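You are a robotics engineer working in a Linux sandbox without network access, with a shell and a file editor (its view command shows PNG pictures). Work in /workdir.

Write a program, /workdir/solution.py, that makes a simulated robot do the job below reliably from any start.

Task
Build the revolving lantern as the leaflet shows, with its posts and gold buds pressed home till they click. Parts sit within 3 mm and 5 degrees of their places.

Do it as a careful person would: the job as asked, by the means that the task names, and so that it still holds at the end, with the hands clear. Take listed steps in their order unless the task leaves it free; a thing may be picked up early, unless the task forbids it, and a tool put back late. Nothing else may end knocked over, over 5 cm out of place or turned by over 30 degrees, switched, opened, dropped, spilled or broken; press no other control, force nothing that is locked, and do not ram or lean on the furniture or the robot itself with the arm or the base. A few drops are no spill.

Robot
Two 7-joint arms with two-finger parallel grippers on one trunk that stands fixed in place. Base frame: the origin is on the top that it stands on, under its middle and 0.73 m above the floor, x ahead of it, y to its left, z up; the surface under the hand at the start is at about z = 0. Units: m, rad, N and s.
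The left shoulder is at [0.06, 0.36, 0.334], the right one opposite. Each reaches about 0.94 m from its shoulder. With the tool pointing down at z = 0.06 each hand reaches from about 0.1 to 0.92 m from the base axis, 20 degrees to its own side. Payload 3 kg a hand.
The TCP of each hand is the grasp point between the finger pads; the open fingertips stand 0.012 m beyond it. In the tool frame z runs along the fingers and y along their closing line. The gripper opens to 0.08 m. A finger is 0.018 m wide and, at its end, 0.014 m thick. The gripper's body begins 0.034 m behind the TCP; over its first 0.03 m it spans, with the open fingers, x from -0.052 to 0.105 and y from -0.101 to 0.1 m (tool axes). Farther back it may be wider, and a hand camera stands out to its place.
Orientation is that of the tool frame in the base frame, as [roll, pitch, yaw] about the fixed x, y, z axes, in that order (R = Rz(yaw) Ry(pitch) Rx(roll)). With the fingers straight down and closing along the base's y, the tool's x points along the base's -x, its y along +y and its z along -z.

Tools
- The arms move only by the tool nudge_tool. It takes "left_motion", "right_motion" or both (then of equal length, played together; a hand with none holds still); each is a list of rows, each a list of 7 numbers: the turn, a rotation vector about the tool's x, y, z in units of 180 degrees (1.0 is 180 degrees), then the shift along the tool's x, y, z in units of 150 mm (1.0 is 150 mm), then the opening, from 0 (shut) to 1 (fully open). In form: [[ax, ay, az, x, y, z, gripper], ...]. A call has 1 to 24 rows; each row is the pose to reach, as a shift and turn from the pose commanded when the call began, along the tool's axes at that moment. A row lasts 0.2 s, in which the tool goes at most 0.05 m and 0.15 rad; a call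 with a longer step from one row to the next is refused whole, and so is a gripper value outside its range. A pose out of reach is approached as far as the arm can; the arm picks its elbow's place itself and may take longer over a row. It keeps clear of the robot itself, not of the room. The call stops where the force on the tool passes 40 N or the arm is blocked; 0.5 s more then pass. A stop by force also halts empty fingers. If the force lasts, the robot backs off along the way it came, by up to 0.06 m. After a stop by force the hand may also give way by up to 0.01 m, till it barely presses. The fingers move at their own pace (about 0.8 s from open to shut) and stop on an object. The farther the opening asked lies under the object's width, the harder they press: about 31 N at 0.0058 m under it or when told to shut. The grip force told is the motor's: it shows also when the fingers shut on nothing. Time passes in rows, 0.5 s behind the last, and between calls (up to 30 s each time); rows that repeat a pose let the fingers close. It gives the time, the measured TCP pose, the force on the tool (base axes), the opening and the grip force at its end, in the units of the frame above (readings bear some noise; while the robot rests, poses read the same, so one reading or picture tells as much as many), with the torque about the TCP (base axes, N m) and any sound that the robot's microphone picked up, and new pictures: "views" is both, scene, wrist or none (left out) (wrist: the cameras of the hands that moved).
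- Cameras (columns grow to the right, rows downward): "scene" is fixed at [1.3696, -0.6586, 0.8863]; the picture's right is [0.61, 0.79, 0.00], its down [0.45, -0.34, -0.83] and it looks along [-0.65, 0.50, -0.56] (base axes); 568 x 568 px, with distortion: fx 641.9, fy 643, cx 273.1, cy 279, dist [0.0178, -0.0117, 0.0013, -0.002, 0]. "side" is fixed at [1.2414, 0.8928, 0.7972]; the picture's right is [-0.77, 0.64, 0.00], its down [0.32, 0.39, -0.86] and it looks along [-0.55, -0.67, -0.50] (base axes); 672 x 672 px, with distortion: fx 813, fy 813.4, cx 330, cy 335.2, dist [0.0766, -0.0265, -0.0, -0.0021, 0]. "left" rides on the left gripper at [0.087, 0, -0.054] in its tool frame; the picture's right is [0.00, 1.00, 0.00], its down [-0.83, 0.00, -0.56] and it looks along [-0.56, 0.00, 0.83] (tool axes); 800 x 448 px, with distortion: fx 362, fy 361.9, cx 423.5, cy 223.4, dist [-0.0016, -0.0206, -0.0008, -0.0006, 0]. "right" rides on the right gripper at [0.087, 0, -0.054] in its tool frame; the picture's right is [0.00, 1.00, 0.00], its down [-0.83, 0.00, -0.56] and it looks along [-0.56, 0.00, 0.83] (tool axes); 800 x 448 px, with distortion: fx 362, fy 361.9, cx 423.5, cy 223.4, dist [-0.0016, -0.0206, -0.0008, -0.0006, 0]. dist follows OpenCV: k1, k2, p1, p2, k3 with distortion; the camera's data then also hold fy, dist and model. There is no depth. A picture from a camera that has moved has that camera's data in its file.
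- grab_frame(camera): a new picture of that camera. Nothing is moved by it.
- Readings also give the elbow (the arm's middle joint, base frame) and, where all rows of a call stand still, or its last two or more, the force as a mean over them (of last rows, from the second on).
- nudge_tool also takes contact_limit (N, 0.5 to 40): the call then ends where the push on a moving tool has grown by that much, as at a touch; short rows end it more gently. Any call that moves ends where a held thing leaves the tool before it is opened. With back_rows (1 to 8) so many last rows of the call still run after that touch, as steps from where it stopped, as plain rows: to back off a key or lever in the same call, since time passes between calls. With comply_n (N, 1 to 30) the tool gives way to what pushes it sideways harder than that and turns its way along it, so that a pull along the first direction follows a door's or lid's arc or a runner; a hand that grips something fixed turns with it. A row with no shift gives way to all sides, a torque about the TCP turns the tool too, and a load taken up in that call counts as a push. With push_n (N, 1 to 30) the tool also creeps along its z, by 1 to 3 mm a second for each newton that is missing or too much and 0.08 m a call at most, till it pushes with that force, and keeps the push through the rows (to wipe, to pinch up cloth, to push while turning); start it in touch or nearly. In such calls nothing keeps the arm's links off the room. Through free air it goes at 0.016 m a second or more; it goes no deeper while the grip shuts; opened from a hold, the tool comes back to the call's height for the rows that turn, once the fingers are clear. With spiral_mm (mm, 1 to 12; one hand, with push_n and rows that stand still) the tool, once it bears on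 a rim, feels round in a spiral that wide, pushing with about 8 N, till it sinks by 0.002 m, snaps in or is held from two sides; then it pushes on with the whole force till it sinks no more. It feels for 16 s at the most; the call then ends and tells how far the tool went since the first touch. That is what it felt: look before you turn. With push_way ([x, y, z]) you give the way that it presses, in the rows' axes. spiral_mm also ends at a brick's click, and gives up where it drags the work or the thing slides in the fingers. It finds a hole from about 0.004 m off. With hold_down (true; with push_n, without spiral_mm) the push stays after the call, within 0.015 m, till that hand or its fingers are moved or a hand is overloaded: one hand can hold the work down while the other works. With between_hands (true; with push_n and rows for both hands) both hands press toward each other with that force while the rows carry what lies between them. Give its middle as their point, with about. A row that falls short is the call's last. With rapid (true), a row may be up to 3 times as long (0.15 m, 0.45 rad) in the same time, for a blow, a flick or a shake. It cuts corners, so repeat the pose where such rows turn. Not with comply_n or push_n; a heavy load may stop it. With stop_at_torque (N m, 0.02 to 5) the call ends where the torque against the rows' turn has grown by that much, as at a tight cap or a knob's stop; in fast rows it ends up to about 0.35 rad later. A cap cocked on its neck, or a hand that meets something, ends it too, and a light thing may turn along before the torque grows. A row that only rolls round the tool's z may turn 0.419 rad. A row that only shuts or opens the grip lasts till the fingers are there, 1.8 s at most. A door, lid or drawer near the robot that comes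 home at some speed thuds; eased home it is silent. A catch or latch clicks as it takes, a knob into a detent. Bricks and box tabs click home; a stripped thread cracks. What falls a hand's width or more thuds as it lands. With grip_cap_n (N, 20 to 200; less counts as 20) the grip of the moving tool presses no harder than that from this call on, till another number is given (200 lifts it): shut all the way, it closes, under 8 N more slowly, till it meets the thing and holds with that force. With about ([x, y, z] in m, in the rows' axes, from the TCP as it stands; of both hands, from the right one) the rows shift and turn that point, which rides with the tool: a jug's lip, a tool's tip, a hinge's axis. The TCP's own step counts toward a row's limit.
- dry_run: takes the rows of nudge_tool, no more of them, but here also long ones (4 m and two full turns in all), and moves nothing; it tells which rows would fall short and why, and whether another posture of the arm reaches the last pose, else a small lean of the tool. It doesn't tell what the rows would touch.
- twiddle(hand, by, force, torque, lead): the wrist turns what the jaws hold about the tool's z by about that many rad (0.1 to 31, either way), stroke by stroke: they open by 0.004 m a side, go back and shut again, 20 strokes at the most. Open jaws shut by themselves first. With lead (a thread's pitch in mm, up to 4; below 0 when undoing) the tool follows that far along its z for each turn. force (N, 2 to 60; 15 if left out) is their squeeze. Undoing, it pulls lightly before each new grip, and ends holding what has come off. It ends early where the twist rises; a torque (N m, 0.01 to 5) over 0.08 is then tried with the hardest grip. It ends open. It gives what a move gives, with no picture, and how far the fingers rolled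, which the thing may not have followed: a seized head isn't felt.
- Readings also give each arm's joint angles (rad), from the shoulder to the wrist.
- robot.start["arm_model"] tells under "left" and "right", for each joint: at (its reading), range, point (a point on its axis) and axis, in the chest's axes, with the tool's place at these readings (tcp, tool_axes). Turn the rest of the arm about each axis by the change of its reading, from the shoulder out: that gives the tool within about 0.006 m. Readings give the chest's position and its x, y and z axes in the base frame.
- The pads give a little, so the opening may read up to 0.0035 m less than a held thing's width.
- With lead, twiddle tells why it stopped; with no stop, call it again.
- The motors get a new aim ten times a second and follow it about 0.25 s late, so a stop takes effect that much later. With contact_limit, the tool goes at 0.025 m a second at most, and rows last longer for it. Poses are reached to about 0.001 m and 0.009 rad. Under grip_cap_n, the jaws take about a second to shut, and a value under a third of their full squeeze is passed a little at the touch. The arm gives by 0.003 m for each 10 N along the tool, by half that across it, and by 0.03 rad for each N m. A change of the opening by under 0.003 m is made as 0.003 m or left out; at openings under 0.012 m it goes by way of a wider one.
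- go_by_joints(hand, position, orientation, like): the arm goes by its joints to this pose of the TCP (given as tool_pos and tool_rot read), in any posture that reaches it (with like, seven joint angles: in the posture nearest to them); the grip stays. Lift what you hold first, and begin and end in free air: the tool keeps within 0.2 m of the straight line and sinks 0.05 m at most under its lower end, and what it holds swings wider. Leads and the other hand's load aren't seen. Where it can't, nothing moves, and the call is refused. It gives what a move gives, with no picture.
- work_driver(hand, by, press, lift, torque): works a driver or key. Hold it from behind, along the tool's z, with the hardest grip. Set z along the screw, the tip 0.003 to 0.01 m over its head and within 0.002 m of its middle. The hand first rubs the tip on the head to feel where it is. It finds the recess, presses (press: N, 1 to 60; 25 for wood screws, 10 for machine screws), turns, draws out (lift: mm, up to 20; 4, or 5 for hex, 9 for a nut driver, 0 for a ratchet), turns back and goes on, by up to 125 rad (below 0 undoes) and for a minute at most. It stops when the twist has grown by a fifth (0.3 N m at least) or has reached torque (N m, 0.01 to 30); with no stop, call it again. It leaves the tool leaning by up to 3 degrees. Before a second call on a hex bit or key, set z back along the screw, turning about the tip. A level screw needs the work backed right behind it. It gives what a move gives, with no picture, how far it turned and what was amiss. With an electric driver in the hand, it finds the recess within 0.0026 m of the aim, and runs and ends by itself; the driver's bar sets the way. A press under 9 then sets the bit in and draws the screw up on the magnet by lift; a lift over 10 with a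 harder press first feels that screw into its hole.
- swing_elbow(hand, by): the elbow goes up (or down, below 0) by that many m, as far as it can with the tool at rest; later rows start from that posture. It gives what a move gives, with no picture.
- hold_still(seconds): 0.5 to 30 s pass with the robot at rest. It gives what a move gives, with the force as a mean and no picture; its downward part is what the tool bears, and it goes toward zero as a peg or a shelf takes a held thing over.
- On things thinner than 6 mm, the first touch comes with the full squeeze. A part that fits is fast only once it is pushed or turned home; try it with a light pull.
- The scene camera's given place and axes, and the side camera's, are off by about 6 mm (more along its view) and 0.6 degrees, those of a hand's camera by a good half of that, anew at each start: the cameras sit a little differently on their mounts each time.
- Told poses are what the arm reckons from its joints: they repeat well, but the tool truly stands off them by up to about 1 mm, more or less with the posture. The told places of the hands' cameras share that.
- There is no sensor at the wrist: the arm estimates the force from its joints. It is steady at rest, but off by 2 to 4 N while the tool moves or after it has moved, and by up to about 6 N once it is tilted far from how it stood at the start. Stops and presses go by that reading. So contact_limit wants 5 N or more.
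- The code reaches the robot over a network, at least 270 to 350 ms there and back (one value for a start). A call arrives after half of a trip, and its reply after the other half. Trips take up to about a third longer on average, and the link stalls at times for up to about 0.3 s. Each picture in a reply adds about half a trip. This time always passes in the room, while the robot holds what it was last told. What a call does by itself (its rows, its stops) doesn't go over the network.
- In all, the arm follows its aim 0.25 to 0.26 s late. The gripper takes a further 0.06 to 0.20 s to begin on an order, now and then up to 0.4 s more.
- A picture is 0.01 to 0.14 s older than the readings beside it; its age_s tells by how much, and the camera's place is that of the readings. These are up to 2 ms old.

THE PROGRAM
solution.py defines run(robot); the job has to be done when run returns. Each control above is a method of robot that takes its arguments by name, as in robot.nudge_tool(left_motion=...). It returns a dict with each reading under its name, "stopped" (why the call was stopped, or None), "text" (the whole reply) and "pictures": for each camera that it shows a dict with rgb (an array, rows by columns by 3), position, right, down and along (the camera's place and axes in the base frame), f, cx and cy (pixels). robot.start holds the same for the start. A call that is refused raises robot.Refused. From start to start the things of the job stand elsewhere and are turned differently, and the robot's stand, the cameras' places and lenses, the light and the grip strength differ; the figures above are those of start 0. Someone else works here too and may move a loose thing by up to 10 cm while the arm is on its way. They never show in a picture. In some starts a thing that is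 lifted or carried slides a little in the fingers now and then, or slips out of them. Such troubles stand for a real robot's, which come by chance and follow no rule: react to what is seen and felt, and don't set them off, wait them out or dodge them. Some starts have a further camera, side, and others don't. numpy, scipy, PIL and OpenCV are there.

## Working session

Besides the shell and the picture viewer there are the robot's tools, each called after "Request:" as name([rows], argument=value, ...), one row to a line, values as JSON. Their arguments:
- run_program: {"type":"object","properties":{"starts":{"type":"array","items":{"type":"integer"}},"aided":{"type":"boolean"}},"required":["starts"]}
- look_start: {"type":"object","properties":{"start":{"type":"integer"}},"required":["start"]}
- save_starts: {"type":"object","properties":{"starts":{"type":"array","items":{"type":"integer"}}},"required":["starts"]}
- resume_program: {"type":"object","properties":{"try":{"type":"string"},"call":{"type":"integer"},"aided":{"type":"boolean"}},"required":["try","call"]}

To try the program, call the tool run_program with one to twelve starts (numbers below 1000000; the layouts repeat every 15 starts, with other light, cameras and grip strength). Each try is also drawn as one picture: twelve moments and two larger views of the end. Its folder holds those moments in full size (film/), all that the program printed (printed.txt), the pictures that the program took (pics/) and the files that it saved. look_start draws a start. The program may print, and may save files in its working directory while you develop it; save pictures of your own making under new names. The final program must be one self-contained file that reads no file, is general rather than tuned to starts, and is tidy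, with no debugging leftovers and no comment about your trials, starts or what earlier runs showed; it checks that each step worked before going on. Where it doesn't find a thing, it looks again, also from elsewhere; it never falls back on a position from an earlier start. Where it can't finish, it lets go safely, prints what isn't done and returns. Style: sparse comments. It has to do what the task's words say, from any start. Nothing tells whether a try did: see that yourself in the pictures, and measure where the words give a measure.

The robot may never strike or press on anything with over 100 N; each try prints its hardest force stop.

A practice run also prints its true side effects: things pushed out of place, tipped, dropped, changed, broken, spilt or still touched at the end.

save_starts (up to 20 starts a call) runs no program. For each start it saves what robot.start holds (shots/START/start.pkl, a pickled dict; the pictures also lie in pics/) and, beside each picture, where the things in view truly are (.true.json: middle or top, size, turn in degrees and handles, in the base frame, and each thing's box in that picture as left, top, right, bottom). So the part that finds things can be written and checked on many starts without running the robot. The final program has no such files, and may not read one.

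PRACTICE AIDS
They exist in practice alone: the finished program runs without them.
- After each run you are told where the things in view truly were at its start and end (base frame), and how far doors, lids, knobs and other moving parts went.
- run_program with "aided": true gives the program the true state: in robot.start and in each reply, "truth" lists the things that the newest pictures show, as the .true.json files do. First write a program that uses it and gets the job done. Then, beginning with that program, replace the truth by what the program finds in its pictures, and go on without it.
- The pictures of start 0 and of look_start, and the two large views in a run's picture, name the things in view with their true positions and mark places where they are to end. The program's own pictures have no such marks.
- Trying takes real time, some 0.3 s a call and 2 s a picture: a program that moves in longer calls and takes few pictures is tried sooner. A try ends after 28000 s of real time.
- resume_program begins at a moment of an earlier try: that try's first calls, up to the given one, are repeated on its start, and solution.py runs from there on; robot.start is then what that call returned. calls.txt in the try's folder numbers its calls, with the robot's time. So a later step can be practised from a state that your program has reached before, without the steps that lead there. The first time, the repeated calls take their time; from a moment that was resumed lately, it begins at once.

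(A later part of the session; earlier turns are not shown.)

```bash
cd /workdir; cat dev/src/i_job.py
```

```text
# ---------------------------------------------------------------- the job

ATTEMPTS = 12
PECKS = 0.0013 * np.array([0 * X, 0 * X, X, -X, Y, -Y, *(1.4 * (x * X + y * Y) for x, y in CORNERS)])
SEARCH_ORDER = [FRAMES, DRUMS, POSTS, YELLOWS, PINKS, LAMPS, BUDS]


def gaze(point, height, yaw, pitch, roll=0):
    """The tool pose at a height from which its camera faces a point; angles in degrees."""
    tool = hand_pose(Z * height, yaw * DEG, pitch * DEG, roll * DEG)
    eye, sight = carry(tool, (0.087, 0, -0.054)), tool[:3, :3] @ (-0.5, 0, 0.866)
    return shifted(tool, point - eye - sight * (point[2] - eye[2]) / sight[2])


class Job:
    def __init__(self, robot):
        self.link, self.scene = Link(robot), Scene()
        self.arms = [Arm(self.link, side) for side in ('left', 'right')]
        self.plan, self.failed = None, []   # the move in hand, and those that went wrong in this step
        self.clue = None                    # where a part went missing

    # -------- moving and looking

    def other(self, arm):
        return self.arms[arm is self.arms[0]]

    def room(self, arm):
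        return Room(self.scene, self.scene.things() + [self.other(arm).body])

    def park(self, arm):
        arm.travel(self.room(arm), hand_pose((0.42, arm.sign * 0.56, 0.38)))

    def go(self, arm, target, like=None):
        """Travels to a pose, with the other arm out of the way."""
        other = self.other(arm)
        reach = min(other.sign * (at(other.aim) - carry(target, -d * Z))[1] for d in (0, 0.25))
        if reach < 0.24:
            self.park(other)
        arm.travel(self.room(arm), target, like)

    def watch(self, arm, target):
        """Places the other hand where it sees the lantern while this one works at the target."""
        other = self.other(arm)
        post = gaze(at(self.scene.base) + Z * 0.11, 0.29, -other.sign * 118, -20)
        beyond = max(other.sign * (carry(T, -d * Z) - at(post))[1] for d in (0, 0.25) for T in (target, arm.aim))
        post = shifted(post, Y * other.sign * max(beyond + 0.245, 0))
        if gap(at(post), at(other.aim)) > 0.04 or angle_between(post, other.aim) > 0.1:
            other.travel(self.room(other), post)

    def look(self, *arms):
        reply = self.link.call('nudge_tool', **{arm.side + '_motion': [arm.row()] for arm in arms}, views='wrist')
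        for arm in arms:
            arm.check_load()
        return [arm.view(reply['pictures'][arm.side], [self.other(arm).body]) for arm in arms]

    def visit(self, arm, poses, like=None):
        """Yields views from those of the poses to which there is a way."""
        for tool in poses:
            try:
                self.go(arm, tool, like)
            except NoWay:
                continue
            yield from self.look(arm)

    def tour(self, arm, poses):
        arm.grip(0.08)
        return list(self.visit(arm, poses))

    def sweep(self, yaw, pitch, x, ys):
        return [view for arm in self.arms for view in self.tour(
            arm, [hand_pose((x, arm.sign * y + 0.02, 0.33), -arm.sign * yaw * DEG, pitch * DEG) for y in ys])]

    # -------- finding

    def survey(self):
        """Looks over the table, calibrates both cameras on the base, and finds everything."""
        views = self.sweep(0, 30, 0.51, (0.08, 0.28, 0.48))
        base = self.scene.find_base(views)
        if base is None:
            views += self.sweep(180, 12, 0.5, (0.08, 0.28, 0.48))
            base = self.scene.find_base(views)
        if base is None:
            raise Trouble('the base is not to be seen')
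        bases = []
        for arm in self.arms[::-1]:
            turns = [(0, 5, 0), (45, 10, 20), (90, 30, -10), (135, 10, -20), (180, 25, 0)]
            poses = [gaze(at(base), 0.26, -arm.sign * yaw, pitch, -arm.sign * roll) for yaw, pitch, roll in turns]
            poses += [hand_pose((0.45, arm.sign * y + 0.04, 0.31), -arm.sign * np.pi, 12 * DEG) for y in (0.24, 0.46)]
            views += self.tour(arm, poses)
            own = [view for view in views if view.camera is arm.camera]
            balance(arm.camera, own, base)
            place, share = calibrate(arm.camera, own, base, ())
            if share < 0.5:
                raise Trouble(f'the {arm.side} camera does not make out the base')
            bases.append(place)
        self.scene.find_furniture(views, bases[0])
        self.scene.gather(SEARCH_ORDER, views, self.scene.bounds(), fallen=False)
        if any(self.scene.missing(kind) for kind in STEPS):
            self.search(SEARCH_ORDER)

    def search(self, kinds):
        """Looks for missing parts: round the place where one was last, then all over the table."""
        scene, clue, views = self.scene, self.clue, []
        self.clue = None
        if clue is not None:
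            arm = self.arms[int(clue[1] < 0)]
            spot, height = np.r_[clue[:2], 0.05], max(clue[2] + 0.11, 0.31)
            turns = [(-60, 0), (0, 15), (60, 0), (120, 15), (180, 0)]
            views = self.tour(arm, [gaze(spot, height, -arm.sign * yaw, pitch) for yaw, pitch in turns])
            scene.loose = [p for p in scene.loose if p.kind not in kinds or gap(p.middle, clue) > 0.03]
            low, high = scene.bounds()
            scene.gather(kinds, views, (np.maximum(low, clue[:2] - 0.2), np.minimum(high, clue[:2] + 0.2)))
        for yaw, pitch, x in ((0, 30, 0.56), (180, 20, 0.48), (90, 25, 0.42)):
            if any(scene.missing(kind) for kind in kinds):
                views += self.sweep(yaw, pitch, x, (0.06, 0.2, 0.34, 0.48))
                scene.gather(kinds, views, scene.bounds())

    def lose(self, part, why):
        self.clue = part.middle
        if part in self.scene.loose:
            self.scene.loose.remove(part)
        raise Trouble(f'the {part.kind.name} {why}')

    def track_part(self, part, views):
        """Measures where a part is; fits that leave it resting on a face are preferred."""
        kind, others = part.kind, self.scene.things(part)
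        move, share = refit([part], views, others, kind.nearby)
        fits = [(share - 0.1, share, part.moved(move))]
        for guess in () if kind.rack else (part, *part.rocked()):
            move, share = refit([guess], views, others, np.minimum(kind.nearby, (4, 4, 0.5, 0.1, 0.1, 8)))
            fits.append((share, share, guess.moved(move)))
        _, share, seen = max(fits, key=lambda f: f[0])
        newest = outlines([seen], views[-1:], others)
        if share < 0.5 * kind.least or support(newest) < 0.15 and sum(line.length.sum() for line in newest) > 120:
            self.lose(part, 'is not where it was')
        part.pose = self.scene.settled(kind, seen.pose)

    def likely_grasp(self, arm):
        """The load's pose as gripped. The opening shows if a post has slid down to its top edge or to its peg."""
        grip = self.plan.grip
        loss = (grip.width - arm.read('opening')) * (arm.load.kind is POSTS)
        sag = 0.174 - at(grip.pose)[2] if loss > 0.005 else 0.018 * (loss > 0.0005 and grip in POSTS.grips)
        return arm.grasp @ pose(-Z * sag)

    def track_load(self, arm, views):
        """Measures how the load has slid and swivelled along the pads; gives its pose in the views."""
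        tool, grasp = views[0].tool, self.likely_grasp(arm)
        slip = arm.load.pose @ inv(grasp)
        last = tool @ pose(at(slip) * (1, 0, 1), rot(rotvec(slip) * Y)) @ grasp
        guesses, best = [(tool @ grasp, 6), (last, 8), (last, 24)], 0.15
        if arm.load.kind is not BUDS:  # reflections on a bud can look like such a slide
            guesses.append((shifted(last, -Z * 0.008), 16))
        for guess, reach in guesses:
            move, share = fit([Thing(arm.load.shape, guess)], views, self.scene.things(), (1, 0.4, 1.5, 0.3, 0.8, 0.4),
                              tool, (reach, reach / 2, 4, 2.5))
            if share > best:
                best, arm.load.pose = share + 0.12, inv(tool) @ move @ guess
        return tool @ arm.load.pose

    def track_lantern(self, views, others, seat):
        """Measures where the lantern stands, and makes the views agree with it round the seat."""
        scene = self.scene
        others = others + scene.fixed + scene.loose
        move, share = refit(scene.lantern, views, others, (2, 2, 0.3, 0.02, 0.02, 1), scene.base)
        if share < 0.25:
            scene.find_lantern(views, others)
            raise Trouble('the lantern is not where it was')
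        scene.move_lantern(move)
        firm = [thing for thing in scene.lantern if thing.shape in (BASE, POST)]
        for view in views:
            register(view, firm, others + scene.lantern[len(firm):], scene.base @ seat)

    # -------- handling

    def approach(self, plan):
        """Looks at the part from beside and from over it; gives the tool's pose for the grip."""
        arm, part, grip, room = plan.arm, plan.part, plan.grip, self.room(plan.arm)
        asides = (shifted(plan.pick @ pose((0, y, -0.09)), Z * z)
                  for z in np.arange(0, 0.4, 0.03) for y in (0.07, -0.07))
        asides = [tool for tool in asides if room.passage(arm, tool) > 0.022][:4]
        views, pick = list(itertools.islice(self.visit(arm, asides, plan.pick_joints), 1)), plan.pick
        for hover in (False, True) if views else (True,):
            if hover:
                self.go(arm, pick @ HOVER, plan.pick_joints)
                views += self.look(arm)
            self.track_part(part, views)
            pick = part.kind.matched(part.pose, pick @ inv(grip.pose)) @ grip.pose
        room = Room(self.scene, self.scene.things(part))
        posture, _ = arm.model.inverse(pick[None], [arm.joints], relax=False)
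        if room.hand(pick, grip.opening).min() < 0.0005 or room.arm(arm.model, posture) < 0.003:
            raise Trouble(f'there is no room round the {part.kind.name}')
        return pick

    def take(self, plan):
        """Grips a part, lifts it and sees how it sits in the fingers."""
        arm, part, grip = plan.arm, plan.part, plan.grip
        self.plan = plan
        arm.grip(grip.opening)
        pick = plan.pick = self.approach(plan)
        arm.slide(pick @ pose(-0.035 * Z))
        arm.slide(pick, step=0.005, limit=8)
        if np.linalg.norm(at(arm.tool) - at(pick)) > 0.003:
            arm.slide(pick @ HOVER)
            self.lose(part, 'has something in the way')
        arm.grasp = pose(at(inv(arm.tool) @ pick) * (1, 0, 1)) @ inv(grip.pose)
        arm.grip(0)
        if not max(grip.width - 0.009, 0.0015) < arm.read('opening') < grip.width + 0.004:
            arm.grip(grip.opening)
            arm.slide(pick @ HOVER)
            self.lose(part, 'was not caught')
        self.scene.loose.remove(part)
        arm.load, arm.width = Part(part.kind, arm.grasp), arm.read('opening')
        arm.slide(shifted(pick, Z * 0.06), step=0.008)
        self.track_load(arm, self.look(arm))

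    def let_go(self, arm):
        """Opens the fingers; gives the part as it was left."""
        part = Part(arm.load.kind, arm.tool @ arm.load.pose)
        arm.load = None
        self.scene.loose.append(part)
        arm.grip(self.plan.grip.opening)
        return part

    def set_down(self, arm, tool, like):
        """Rests the load where it would be with the tool at this pose, had it not slipped."""
        kind, grip = arm.load.kind, self.plan.grip
        goal = tool @ inv(grip.pose)
        tool = shifted(tool, Z * (goal - tool @ arm.load.pose)[2, 3])
        self.go(arm, shifted(tool, Z * 0.04), like)
        if tilt_of(goal) < 5 * DEG:
            seen = self.track_load(arm, self.look(arm))
            true = kind.matched(goal, seen) @ inv(seen) @ arm.aim
            if self.room(arm).hand(true, grip.opening).min() > 0.001:
                tool = true
        heights = []
        for peck in [*PECKS[1:], None] if kind.rack else PECKS[:1]:
            peck = PECKS[1 + np.argmin(heights)] if peck is None else peck
            arm.slide(shifted(tool, peck + Z * 0.035))
            arm.slide(shifted(tool, peck - Z * 0.01), step=0.002, limit=6)
            heights.append(at(arm.tool)[2] - at(tool)[2])
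            if heights[-1] < 0.005:
                break
        part = self.let_go(arm)
        part.pose = self.scene.settled(kind, shifted(part.pose, Z * max((goal - part.pose)[2, 3], 0)))
        arm.slide(arm.aim @ HOVER)

    def shift(self, plan):
        """Moves a part to another resting place."""
        self.take(plan)
        self.set_down(plan.arm, plan.place, plan.place_joints)

    def line_up(self, arm, seat):
        """Brings the load over its seat, by both cameras; gives the aim at which it would be seated."""
        kind = arm.load.kind
        for attempt in range(5):
            views = self.look(arm, self.other(arm))
            self.track_lantern(views, [arm.held], seat)
            seen = self.track_load(arm, views)
            goal = kind.matched(self.scene.base @ seat, seen)
            if attempt == 0 or angle_between(goal, seen) > 0.8 * DEG:
                tool = goal @ inv(seen) @ arm.aim
            else:
                tool = shifted(arm.aim, at(goal) - at(seen))
                if np.linalg.norm((at(goal) + Z * kind.lead - at(seen)) * (1, 1, 0.3)) < 0.0007:
                    break
            arm.descend(shifted(tool, Z * kind.lead))
        return tool

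    def enter(self, arm, tool):
        """Lowers the load, slowly where it may touch; tells whether it has found its way in."""
        kind = arm.load.kind
        stages = [(kind.lead - 0.036, 0.002), (0.008, 0.005)] if kind.lead > 0.05 else []
        for height, step in stages + [(0.002 if kind.clicks else -0.005, 0.002)]:
            if not arm.slide(shifted(tool, Z * height), step, limit=7):
                break
        return at(arm.tool)[2] - at(tool)[2] < kind.entered

    def press_home(self, arm, tool):
        """Presses till it clicks. The arm gives away from its shoulder, so the aim leans toward that."""
        way = -Z - 0.2 * arm.model.outward(tool)
        for depth in (0.009, 0.016):
            if not self.link.clicked:
                arm.slide(shifted(tool, way * depth), step=0.003, limit=36, rest=2)
                arm.slide(shifted(tool, Z * (at(arm.tool) - at(tool))[2]), step=0.005)
        return self.link.clicked

    def insert(self, plan, seat):
        """Takes a part, puts it in its seat and checks that it sits there."""
        arm, kind, scene = plan.arm, plan.part.kind, self.scene
        self.take(plan)
        self.watch(arm, plan.place)
        self.go(arm, shifted(plan.place, Z * (kind.lead + 0.012)), plan.place_joints)
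        self.link.clicked = False
        for peck in PECKS:
            tool = shifted(self.line_up(arm, seat), peck)
            if peck.any():
                arm.descend(shifted(tool, Z * kind.lead))
            entered = self.enter(arm, tool)
            if (self.link.clicked or entered and self.press_home(arm, tool)) if kind.clicks else entered:
                break
            arm.slide(shifted(tool, Z * (kind.lead + 0.01)), step=0.008)
        else:
            raise Trouble(f'the {kind.name} does not go in')
        part = self.let_go(arm)
        if kind.clicks:
            scene.build_in(part, seat)
        arm.slide(shifted(arm.aim, Z * 0.06))
        if not kind.clicks:
            self.check_seated(arm, part, seat)
            scene.build_in(part, seat)

    def check_seated(self, arm, part, seat):
        kind, scene = part.kind, self.scene
        views = self.look(arm, self.other(arm))
        self.track_lantern(views, [], seat)
        goal = Thing(kind.shape, kind.matched(scene.base @ seat, part.pose))
        move, share = refit([goal], views, scene.things(part), (0.7, 0.7, 1.5, 1, 1, 1))
        part.pose = move @ goal.pose
        if share < 0.5 * kind.least:
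            self.lose(part, 'is not in its place')
        if not scene.sits(part, seat):
            raise Trouble(f'the {kind.name} does not sit right')

    def put_back(self, arm):
        if arm.load.kind is POSTS:
            arm.load.pose = self.likely_grasp(arm)
        self.set_down(arm, self.plan.pick, self.plan.pick_joints)

    def put_below(self, arm):
        for _ in range(5):
            if not arm.slide(shifted(arm.aim, -Z * 0.1), step=0.005, limit=6):
                break
        part = self.let_go(arm)
        arm.slide(shifted(arm.aim, Z * 0.06))
        self.lose(part, 'had to be let go')

    def free_hands(self):
        """After a trouble: puts down what is held, or notes where it was lost."""
        for arm, put in itertools.product(self.arms, (self.put_back, self.put_below)):
            try:
                if arm.load and not arm.empty:
                    put(arm)
            except Trouble as trouble:
                print(f'On putting it down: {trouble}.')
            if arm.load and arm.empty:
                self.clue, arm.load = arm.held.middle, None
                with suppress(Trouble):
                    arm.slide(shifted(arm.aim, Z * 0.04))

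    # -------- planning

    def planner(self, part, grips, goals, things):
        return Planner(Room(self.scene, things), self.arms, part.kind, grips, goals, self.failed)

    def onward(self, part, seats, things):
        """Gives a function that plans a part's next move among things: into a seat if it stands, else upright."""
        kind, scene = part.kind, self.scene
        goals = [scene.base @ seat for seat in seats]
        if kind is POSTS:  # too slender to be stood up by itself
            return self.planner(part, [*kind.grips, *kind.side_grips], goals, things).plan
        inserter = self.planner(part, kind.grips, goals, things)
        spots, free = scene.stations(things), scene.free_places(part, [pose()])
        for arm in self.arms:
            spots += [spot for spot in free if arm.sign * at(spot - scene.base)[1] > 0][:4]
        stander = self.planner(part, kind.side_grips, [s for s in spots if inserter.usable(Part(kind, s), 1)], things)
        return lambda there, margin=0.0015: (inserter if there.stands else stander).plan(there, margin)

    def eventual(self, part):
        """The same for the time when the steps before the part's own are done."""
        scene, kind, earlier = self.scene, part.kind, STEPS[:STEPS.index(part.kind)]
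        built = [Thing(k.shape, scene.base @ seat) for k in earlier for seat in k.seats]
        built += [Thing(kind.shape, scene.base @ seat) for seat in kind.seats[:-1]]
        gone = [other for other in scene.loose if other.kind in earlier]
        return self.onward(part, kind.seats[-1:], scene.things(part, *gone) + built)

    def plan_shift(self, part, later, shunned=()):
        """A way to stand a part up, or to bring it to a spot from which there is a way on, now or later."""
        kind, things = part.kind, self.scene.things(part)
        if part.stands:
            stances, ways = [pose()], [later]
        else:
            now = self.onward(part, [], things)
            plan = now(part)
            if plan:
                return plan
            tilt = 90 if kind is POSTS else tilt_of(part.pose) / DEG
            stances, ways = resting(kind.shape, 0, [tilt], steps(45)), [later, now]
        mover = self.planner(part, part.grips, [], things)
        mover.grips = mover.usable(part, 8)
        plans = []
        for place in self.scene.free_places(part, stances, shunned) if mover.grips else ():
            mover.aim_at([place])
            plan = mover.plan(part)
            then = plan and foremost(way(Part(kind, place), 0.004) for way in ways)
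            if then:
                plan.cost += then.cost
                plans.append(plan)
            if len(plans) == 4:
                break
        return cheapest(plans)

    def plan_clearing(self, part):
        """A way to move off one of the neighbours that leave the hand no room at a part."""
        near = [p for p in self.scene.loose if p is not part and not p.kind.rack and gap(p.middle, part.middle) < 0.25]
        near.sort(key=lambda other: gap(other.middle, part.middle))
        for count, other in enumerate(near, 1):
            if self.planner(part, part.grips, [], self.scene.things(part, *near[:count])).usable(part, 1):
                return foremost(self.plan_shift(p, self.eventual(p), [part]) for p in near[:count][::-1])

    def persist(self, kind, step):
        """Repeats a step for a kind of part till it reports that it is done."""
        self.failed, fruitless = [], 0
        for _ in range(ATTEMPTS):
            self.plan = None
            try:
                if self.clue is not None or not self.scene.parts(kind):
                    self.search([kind])
                    fruitless += not self.scene.parts(kind)
                if fruitless == 2:
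                    break
                if step():
                    return
            except Trouble as trouble:
                print(f'Trying again: {trouble}.')
                self.failed += [self.plan] if self.plan else []
                self.free_hands()
        raise Trouble(f'the {kind.name} could not be placed')

    def install(self, kind, seat):
        """Puts a part into the seat, or moves one toward that; tells whether the seat is filled."""
        scene, parts = self.scene, self.scene.parts(kind)
        for part in parts:
            if not kind.clicks and scene.sits(part, seat):
                scene.build_in(part, seat)
        if scene.filled(kind, seat):
            return True
        if not parts:
            raise Trouble(f'no {kind.name} is to be seen')
        grips = [*kind.grips, *kind.side_grips]
        plans = (self.planner(p, grips, [scene.base @ seat], scene.things(p)).plan(p) for p in parts)
        plan = cheapest(plans, per_metre=10)  # the nearest first, so as not to carry it over the others
        if plan:
            self.insert(plan, seat)
            return True
        ways = [(part, self.onward(part, [seat], scene.things(part))) for part in parts]
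        plan = cheapest(way(part) for part, way in ways if not part.stands)
        plan = plan or foremost(itertools.starmap(self.plan_shift, ways)) or foremost(map(self.plan_clearing, parts))
        if not plan:
            self.lose(parts[0], 'is out of reach')
        self.shift(plan)

    def make_reachable(self, kind):
        """Moves one part that would be hard to take once the steps before its own are done; tells if there is none."""
        for part in self.scene.parts(kind):
            later = self.eventual(part)
            ready = (part.stands or kind is BUDS) and later(part, 0.003)
            plan = not ready and self.plan_shift(part, later)
            if plan:
                self.shift(plan)
                return False
        return True

    def build(self):
        self.survey()
        for kind in (LAMPS, BUDS):
            with suppress(Trouble):
                self.persist(kind, lambda: self.make_reachable(kind))
        for kind in STEPS:
            for seat in kind.seats:
                self.persist(kind, lambda: self.install(kind, seat))

    def withdraw(self):
        self.free_hands()
        for arm in self.arms:
            try:
                self.park(arm)
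            except Trouble as trouble:
                print(f'Could not withdraw: {trouble}.')


def run(robot):
    job = Job(robot)
    try:
        job.build()
        print('The lantern is built.')
    except Trouble as trouble:
        left = [(len(k.seats) - sum(t.shape is k.shape for t in job.scene.lantern), k.name) for k in STEPS]
        print(f'Stopped: {trouble}. Not placed:', ', '.join(f'{n} x {name}' for n, name in left if n))
    finally:
        job.withdraw()
```

```bash
cd /workdir; cat dev/src/g_scene.py
```

```text
# ---------------------------------------------------------------- the scene

SHOULDERS = cKDTree([(0.06, 0.36), (0.06, -0.36)])


class Scene:
    """What is known of the table: the fixed things, the lantern so far and the loose parts."""

    def __init__(self):
        self.tray, self.table, self.fixed, self.lantern, self.loose = None, None, [], [], []

    @property
    def base(self):
        return self.lantern[0].pose

    def things(self, *but):
        return [t for t in self.fixed + self.lantern + self.loose if t not in but]

    def parts(self, kind):
        return [part for part in self.loose if part.kind is kind]

    def missing(self, kind):
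        return len(kind.seats) - sum(thing.shape is kind.shape for thing in self.lantern + self.loose)

    def filled(self, kind, seat):
        return any(t.shape is kind.shape and gap(at(t.pose), at(self.base @ seat)) < 0.01 for t in self.lantern)

    def sits(self, part, seat):
        goal = Thing(part.shape, part.kind.matched(self.base @ seat, part.pose))
        return np.linalg.norm(part.middle - goal.middle) < 0.003 and angle_between(goal.pose, part.pose) < 5 * DEG

    def build_in(self, part, seat):
        self.loose.remove(part)
        self.lantern.append(Thing(part.shape, part.kind.matched(self.base @ seat, part.pose)))

    def ground(self, points):
        """The height of what lies under points; before the first look round, of the tallest part."""
        if self.tray is None:
            return 0.2
        return TRAY_TOP * (np.abs(carry(inv(self.tray.pose), points)[..., :2]) < TRAY.boxes[0, 1, :2]).all(-1)

    def move_lantern(self, move):
        for thing in self.lantern:
            thing.pose = move @ thing.pose

    def bounds(self, margin=0.17):
        corners = carry(self.tray.pose, box_corners(TRAY.boxes))[:, :2]
        return corners.min(0) - (0.08, margin), corners.max(0) + (0.08, margin)

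    def find_base(self, views):
        chart = Chart(views, [], (0.2, -0.5), (0.8, 0.5))
        return next(chart.peaks(BASE, [0], resting(BASE, 0.02, turns=range(0, 90, 6)), 1), [None])[0]

    def find_lantern(self, views, others):
        """Looks for the lantern all round the place where it stood."""
        results = []
        for step in (pose((x, y, 0)) for x, y in itertools.product(np.linspace(-0.09, 0.09, 7), repeat=2)):
            group = [thing.moved(step) for thing in self.lantern]
            move, share = fit(group, views, others, (15, 15, 0.3, 0.02, 0.02, 8), step @ self.base, (24, 12, 5, 2.5))
            results.append((share, move @ step))
        share, move = max(results, key=lambda result: result[0])
        if share > 0.3:
            self.move_lantern(move)

    def find_furniture(self, views, base):
        """Adds the tray, the table's extent, the leaflet and any white counter beside the table."""
        base = upright(at(base), wrap(yaw_of(base), np.pi / 2))
        self.lantern = [Thing(BASE, base)]
        tray = Thing(TRAY, shifted(base, Z * (TRAY_TOP - BASE_TOP)))
        move, _ = fit([tray], views, self.lantern, (20, 20, 0.01, 0.01, 0.01, 4), reaches=(40, 20, 8, 4))
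        self.tray = tray.moved(move)
        self.fixed = [self.tray]
        low, high = self.bounds(0.4)
        chart = Chart(views, self.lantern, low - (0.1, 0), high + (0.1, 0))

        total, count = chart.map(TABLE, 0)
        spans = [line[total.sum(k) > 0.3 * count.sum(k) + 1] for k, line in enumerate(chart.lines)]
        self.table = np.array([np.sort(np.r_[span, tray.cloud[:, k]])[[0, -1]] for k, span in enumerate(spans)]).T

        leaning = [upright(Z * 0.004, a * DEG) @ spin(-Y * 29.3 * DEG) for a in range(-24, 25, 3)]
        for poses in chart.peaks(LEAFLET, [0], leaning, 1):
            guesses = [Thing(LEAFLET, poses[0] @ pose(Y * d)) for d in np.arange(-0.12, 0.13, 0.04)]
            fits = [(*fit([g], views, self.things(), (20, 30, 1, 0.5, 0.5, 5), g.pose, (24, 12, 6, 3)), g)
                    for g in guesses]
            move, share, guess = max(fits, key=lambda f: f[1])
            if share > 0.3:
                self.fixed.append(guess.moved(move))

        total, count = chart.map(WHITE, 0.06)
        ys = chart.lines[1] - at(tray.pose)[1]
        white = ys[total.sum(1) > 0.5 * count.sum(1) + 1]
        for side in (-1, 1):
            beyond = side * white[side * white > TRAY.boxes[0, 1, 1]]
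            if len(beyond):
                self.fixed.append(Thing(COUNTER, upright(at(tray.pose), np.pi * (side < 0)) @ pose(Y * beyond.min())))

    def find(self, kind, views, bounds, fallen):
        """More parts of a kind that the views show, the surest first; if fallen, in any stance and place."""
        chart = Chart(views, self.things(self.tray), *bounds, self.table)
        places = chart.peaks(kind.shape, kind.marks, kind.stances + kind.fallen * fallen, self.missing(kind) + 5)
        places = [poses[:9 if fallen else kind.tries] for poses in places]
        seats = [self.base @ seat for seat in kind.seats if fallen and not self.filled(kind, seat)]
        places += [[shifted(seat, Z * z) for z in np.arange(0, kind.lead, 0.02)] for seat in seats]
        spread = np.maximum(kind.spread, 7 * fallen)
        fits = [identify([Thing(kind.shape, p) for p in poses], views, self.things(), spread) for poses in places]
        for thing, share in sorted(fits, key=lambda result: -result[1]):
            highest = 0.02 if not fallen else 0.045 if gap(thing.middle, at(self.base)) > 0.12 else 0.21
            least = kind.least if thing.bottom < 0.02 else 0.43
            covered = first_hit(self.things(), thing.middle + Z, -Z[None])[0][0] < 1.0005
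            at_seat = any(gap(thing.middle, at(seat)) < 0.01 for seat in seats)
            if share > least and -0.008 < thing.bottom < highest and (at_seat or not covered):
                part = Part(kind, self.settled(kind, thing.pose))
                if kind is POSTS and not part.stands:
                    part.pose = right_way_round(part, views, self.things())
                yield part

    def gather(self, kinds, views, bounds, fallen=True):
        """Adds the missing parts that the views show; the first ones found stand in racks."""
        for kind in filter(self.missing, kinds):
            for part in self.find(kind, views, bounds, fallen):
                twins = [t for t in self.things() if t.shape is kind.shape]
                if self.missing(kind) and all(np.linalg.norm(part.middle - t.middle) > 0.015 for t in twins):
                    self.loose.append(part)
                    if kind.rack and sum(t.shape is kind.rack for t in self.fixed) < 4:
                        self.fixed.append(Thing(kind.rack, upright(at(part.pose), yaw_of(part.pose))))

    def settled(self, kind, place):
        """A measured pose, put level and down on what it nearly rests on."""
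        if kind.rack:
            return place
        middle, axis = carry(place, kind.shape.middle), place[:3, 2]
        tilt = min((*map(tilt_of, kind.stances), *np.radians(kind.flanks)), key=lambda t: abs(t - tilt_of(place)))
        if abs(tilt - tilt_of(place)) < 5 * DEG:
            axis = unit(axis * (1, 1, 0)) * np.sin(tilt) + Z * np.cos(tilt)
        thing = Thing(kind.shape, pointing(middle, axis))
        if kind.turns:
            thing.pose = thing.pose @ spin(Z * twist_between(thing.pose, place))
        thing.pose = shifted(thing.pose, middle - thing.middle)
        cloud = thing.cloud
        drops = [(cloud[:, 2] - level).min() for level in (self.ground(cloud), BASE_TOP, FRAME_TOP)]
        drop = min(drops, key=abs)
        return shifted(thing.pose, -Z * drop * (abs(drop) < 0.0045))

    def stations(self, things):
        """Places on the lantern's flat top where a hand lying level can stand a part."""
        framed = any(t.shape is FRAME and t not in self.loose for t in things)
        spot = pose((0.066, 0, 0.15) if framed else (0.06, 0, 0))
        return [self.base @ turn @ spot for turn in POSTS.spins]

    def free_places(self, part, stances, shunned=()):
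        """Roomy places on the tray and table for a part in these stances, far from shunned things; the best first."""
        xs, ys = np.arange(-0.125, 0.2, 0.02), np.arange(-0.52, 0.53, 0.02)
        grid = carry(self.tray.pose, list(itertools.product(xs, ys, [0])))
        grid = grid[SHOULDERS.query(grid[:, :2])[0] > 0.37]  # any nearer, an arm would have to fold up
        for thing in shunned:
            grid = grid[cKDTree(thing.cloud[:, :2]).query(grid[:, :2])[0] > 0.15 + part.shape.radius]
        grid[:, 2] = self.ground(grid)
        others = cKDTree(np.concatenate([t.cloud[:, :2] for t in self.things(part, self.tray)]))
        merits = []
        for stance in stances:
            points = grid[:, None] + carry(stance, part.shape.cloud[::len(part.shape.cloud) // 40])
            room = others.query(points[..., :2], distance_upper_bound=0.06)[0].min(1, initial=0.06)
            room *= ((points[..., :2] > self.table[0] + 0.06) & (points[..., :2] < self.table[1] - 0.06)).all((1, 2))
            for edge in np.c_[CORNERS * 0.012, np.zeros(4)]:
                room *= (self.ground(points + edge) == grid[:, 2:]).all(1)
            crowding = np.maximum(0.2 - np.linalg.norm(grid - at(self.base), axis=1), 0)
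            merit = room - 0.03 * (np.linalg.norm(grid - part.middle, axis=1) + (grid[:, 2] == 0)) - 0.3 * crowding
            chosen = []
            for k in np.argsort(-merit):
                if room[k] > 0.018 and all(gap(grid[k], other) > 0.05 for other in chosen):
                    chosen.append(grid[k])
                    merits.append((merit[k], shifted(stance, grid[k])))
        return [place for _, place in sorted(merits, key=lambda m: -m[0])]


class Room:
    """The free space among things. Distances are reckoned up to REACH."""
    REACH = 0.03

    def __init__(self, scene, things):
        points = np.concatenate([t.cloud for t in things])
        self.scene, self.points = scene, points[np.argsort(points[:, 1])]

    def near(self, low, high):
        low, high = low - self.REACH, high + self.REACH
        points = self.points[slice(*np.searchsorted(self.points[:, 1], (low[1], high[1])))]
        points = points[(points[:, 2] > low[2]) & (points[:, 2] < high[2])]
        return points[(points[:, 0] > low[0]) & (points[:, 0] < high[0])]

    def boxes(self, boxes, place, floor=0):
        """How far boxes are from the things, and how far over the ground or a higher floor."""
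        corners = carry(place, box_corners(boxes))
        over = (corners[:, 2] - np.maximum(self.scene.ground(corners), floor)).min()
        if over < 0:
            return 0, over
        points = carry(inv(place), self.near(corners.min(0), corners.max(0)))
        return min(box_distance(boxes, points), self.REACH), over

    def hand(self, tool, opening, floor=0):
        room = np.array(self.boxes(finger_boxes(opening), tool, floor))
        return room if room.min() < 0 else np.minimum(room, np.array(self.boxes(HAND_BOXES, tool, floor)) - 0.003)

    def arm(self, model, q):
        centres, radii = model.balls(q)
        points = self.near(centres.min((0, 1)) - radii.max(), centres.max((0, 1)) + radii.max())[::3]
        apart = cKDTree(points).query(centres, distance_upper_bound=0.15)[0]
        other_shoulder = model.points[0, :2] * (1, -1)
        apart = np.minimum(apart, np.linalg.norm(centres[..., :2] - other_shoulder, axis=2) - 0.15)
        return (np.minimum(apart, centres[..., 2] - self.scene.ground(centres)) - radii).min()

    def passage(self, arm, tool, floor=0):
        """The room round a hand and its load."""
        room = self.hand(tool, arm.read('opening'), floor).min()
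        return min(room, *self.boxes(arm.load.shape.boxes, tool @ arm.load.pose, floor)) if arm.load else room


# ---------------------------------------------------------------- planning

HOVER = pose(-0.06 * Z)


@dataclass
class Plan:
    cost: float
    arm: object
    part: Part
    grip: Grip
    pick: np.ndarray
    pick_joints: np.ndarray
    place: np.ndarray
    place_joints: np.ndarray


def foremost(plans):
    return next(filter(None, plans), None)


def cheapest(plans, per_metre=0):
    return min(filter(None, plans), key=lambda p: p.cost + per_metre * gap(at(p.pick), at(p.place)), default=None)


class Planner:
    """Ways to take a part in one of some grips and put it at one of some goals."""

    def __init__(self, room, arms, kind, grips, goals, failed):
        self.room, self.arms, self.spins, self.grips = room, arms, np.array(kind.spins), grips
        self.failed = [(plan.arm, tool) for plan in failed for tool in (plan.pick, plan.place)]
        self.aim_at(goals)

    def aim_at(self, goals):
        self.goals, self.placings = goals, {}

    def choices(self, grip, place, most_lean=110, margin=0.0015):
        """Clear tool poses that have a part in this grip at the place, each with its cost."""
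        tools = place @ self.spins[:1 if grip.rough else None] @ grip.pose
        leans, slants, found = np.arccos(np.clip(-tools[:, 2, 2], -1, 1)), np.abs(tools[:, 2, 1]), []
        for k in np.flatnonzero((leans < most_lean * DEG) & (slants < 0.4)):
            apart, over = self.room.hand(tools[k], grip.opening)
            if leans[k] > 5 * DEG and apart > margin:
                apart = min(apart, self.room.hand(tools[k] @ HOVER, grip.opening)[0])
            if apart > margin and over > 0.001:
                found.append((0.008 / apart + leans[k] + 2 * slants[k], tools[k]))
        return found

    def failures(self, arm, tool):
        return sum(a is arm and gap(at(tool), at(T)) < 0.02 and angle_between(tool, T) < 0.7 for a, T in self.failed)

    def reach(self, arm, choices):
        """The cost, pose and posture of the choice that suits an arm best."""
        choices = [(cost + 0.5 * gap(carry(tool, -0.2 * Z), arm.model.points[0]) + self.failures(arm, tool), tool)
                   for cost, tool in choices if arm.sign * at(tool)[1] > -0.3]
        choices = sorted((c for c in choices if self.failures(arm, c[1]) < 2), key=lambda choice: choice[0])[:30]
        options = arm.model.postures([tool for _, tool in choices], arm.joints, 0.1) if choices else []
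        for cost, n, q in sorted(((cost + choices[n][0], n, q) for cost, n, q in options), key=lambda o: o[0]):
            tool = choices[n][1]
            if self.room.arm(arm.model, q) > 0.012:
                over = np.array([tool @ HOVER, shifted(tool, Z * 0.06)])
                postures, good = arm.model.inverse(over, [q, q], relax=False)
                if (good.all() and self.room.arm(arm.model, postures) > 0.008
                        and all(any(arm.model.gates(T, p, 0.33)) for T, p in zip(over, postures))):
                    return cost, tool, q
        return np.inf, None, None

    def placing(self, grip):
        if grip not in self.placings:
            choices = [choice for goal in self.goals for choice in self.choices(grip, goal)]
            self.placings[grip] = [self.reach(arm, choices) for arm in self.arms]
        return self.placings[grip]

    def picks(self, part, margin=0.0015):
        """The grips that leave a margin round the hand, each with its choices, the best first."""
        picks = [(grip, self.choices(grip, part.pose, 50, margin)) for grip in self.grips]
        return sorted((pick for pick in picks if pick[1]), key=lambda pick: pick[0].cost + min(c for c, _ in pick[1]))

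    def usable(self, part, count):
        """The best few of the grips in which an arm can take this part."""
        grips = (grip for grip, choices in self.picks(part)[:100]
                 if any(self.reach(arm, choices)[0] < np.inf for arm in self.arms))
        return list(itertools.islice(grips, count))

    def plan(self, part, margin=0.0015):
        """The best way for this part, or None."""
        plans = []
        for tried, (grip, choices) in enumerate(self.picks(part, margin) if self.goals else ()):
            if plans and tried > 2:
                break
            for arm, (second, *place) in zip(self.arms, self.placing(grip)):
                first, *pick = self.reach(arm, choices if second < np.inf else [])
                if first < np.inf:
                    plans.append(Plan(grip.cost + first + second, arm, part, grip, *pick, *place))
        return cheapest(plans)
```

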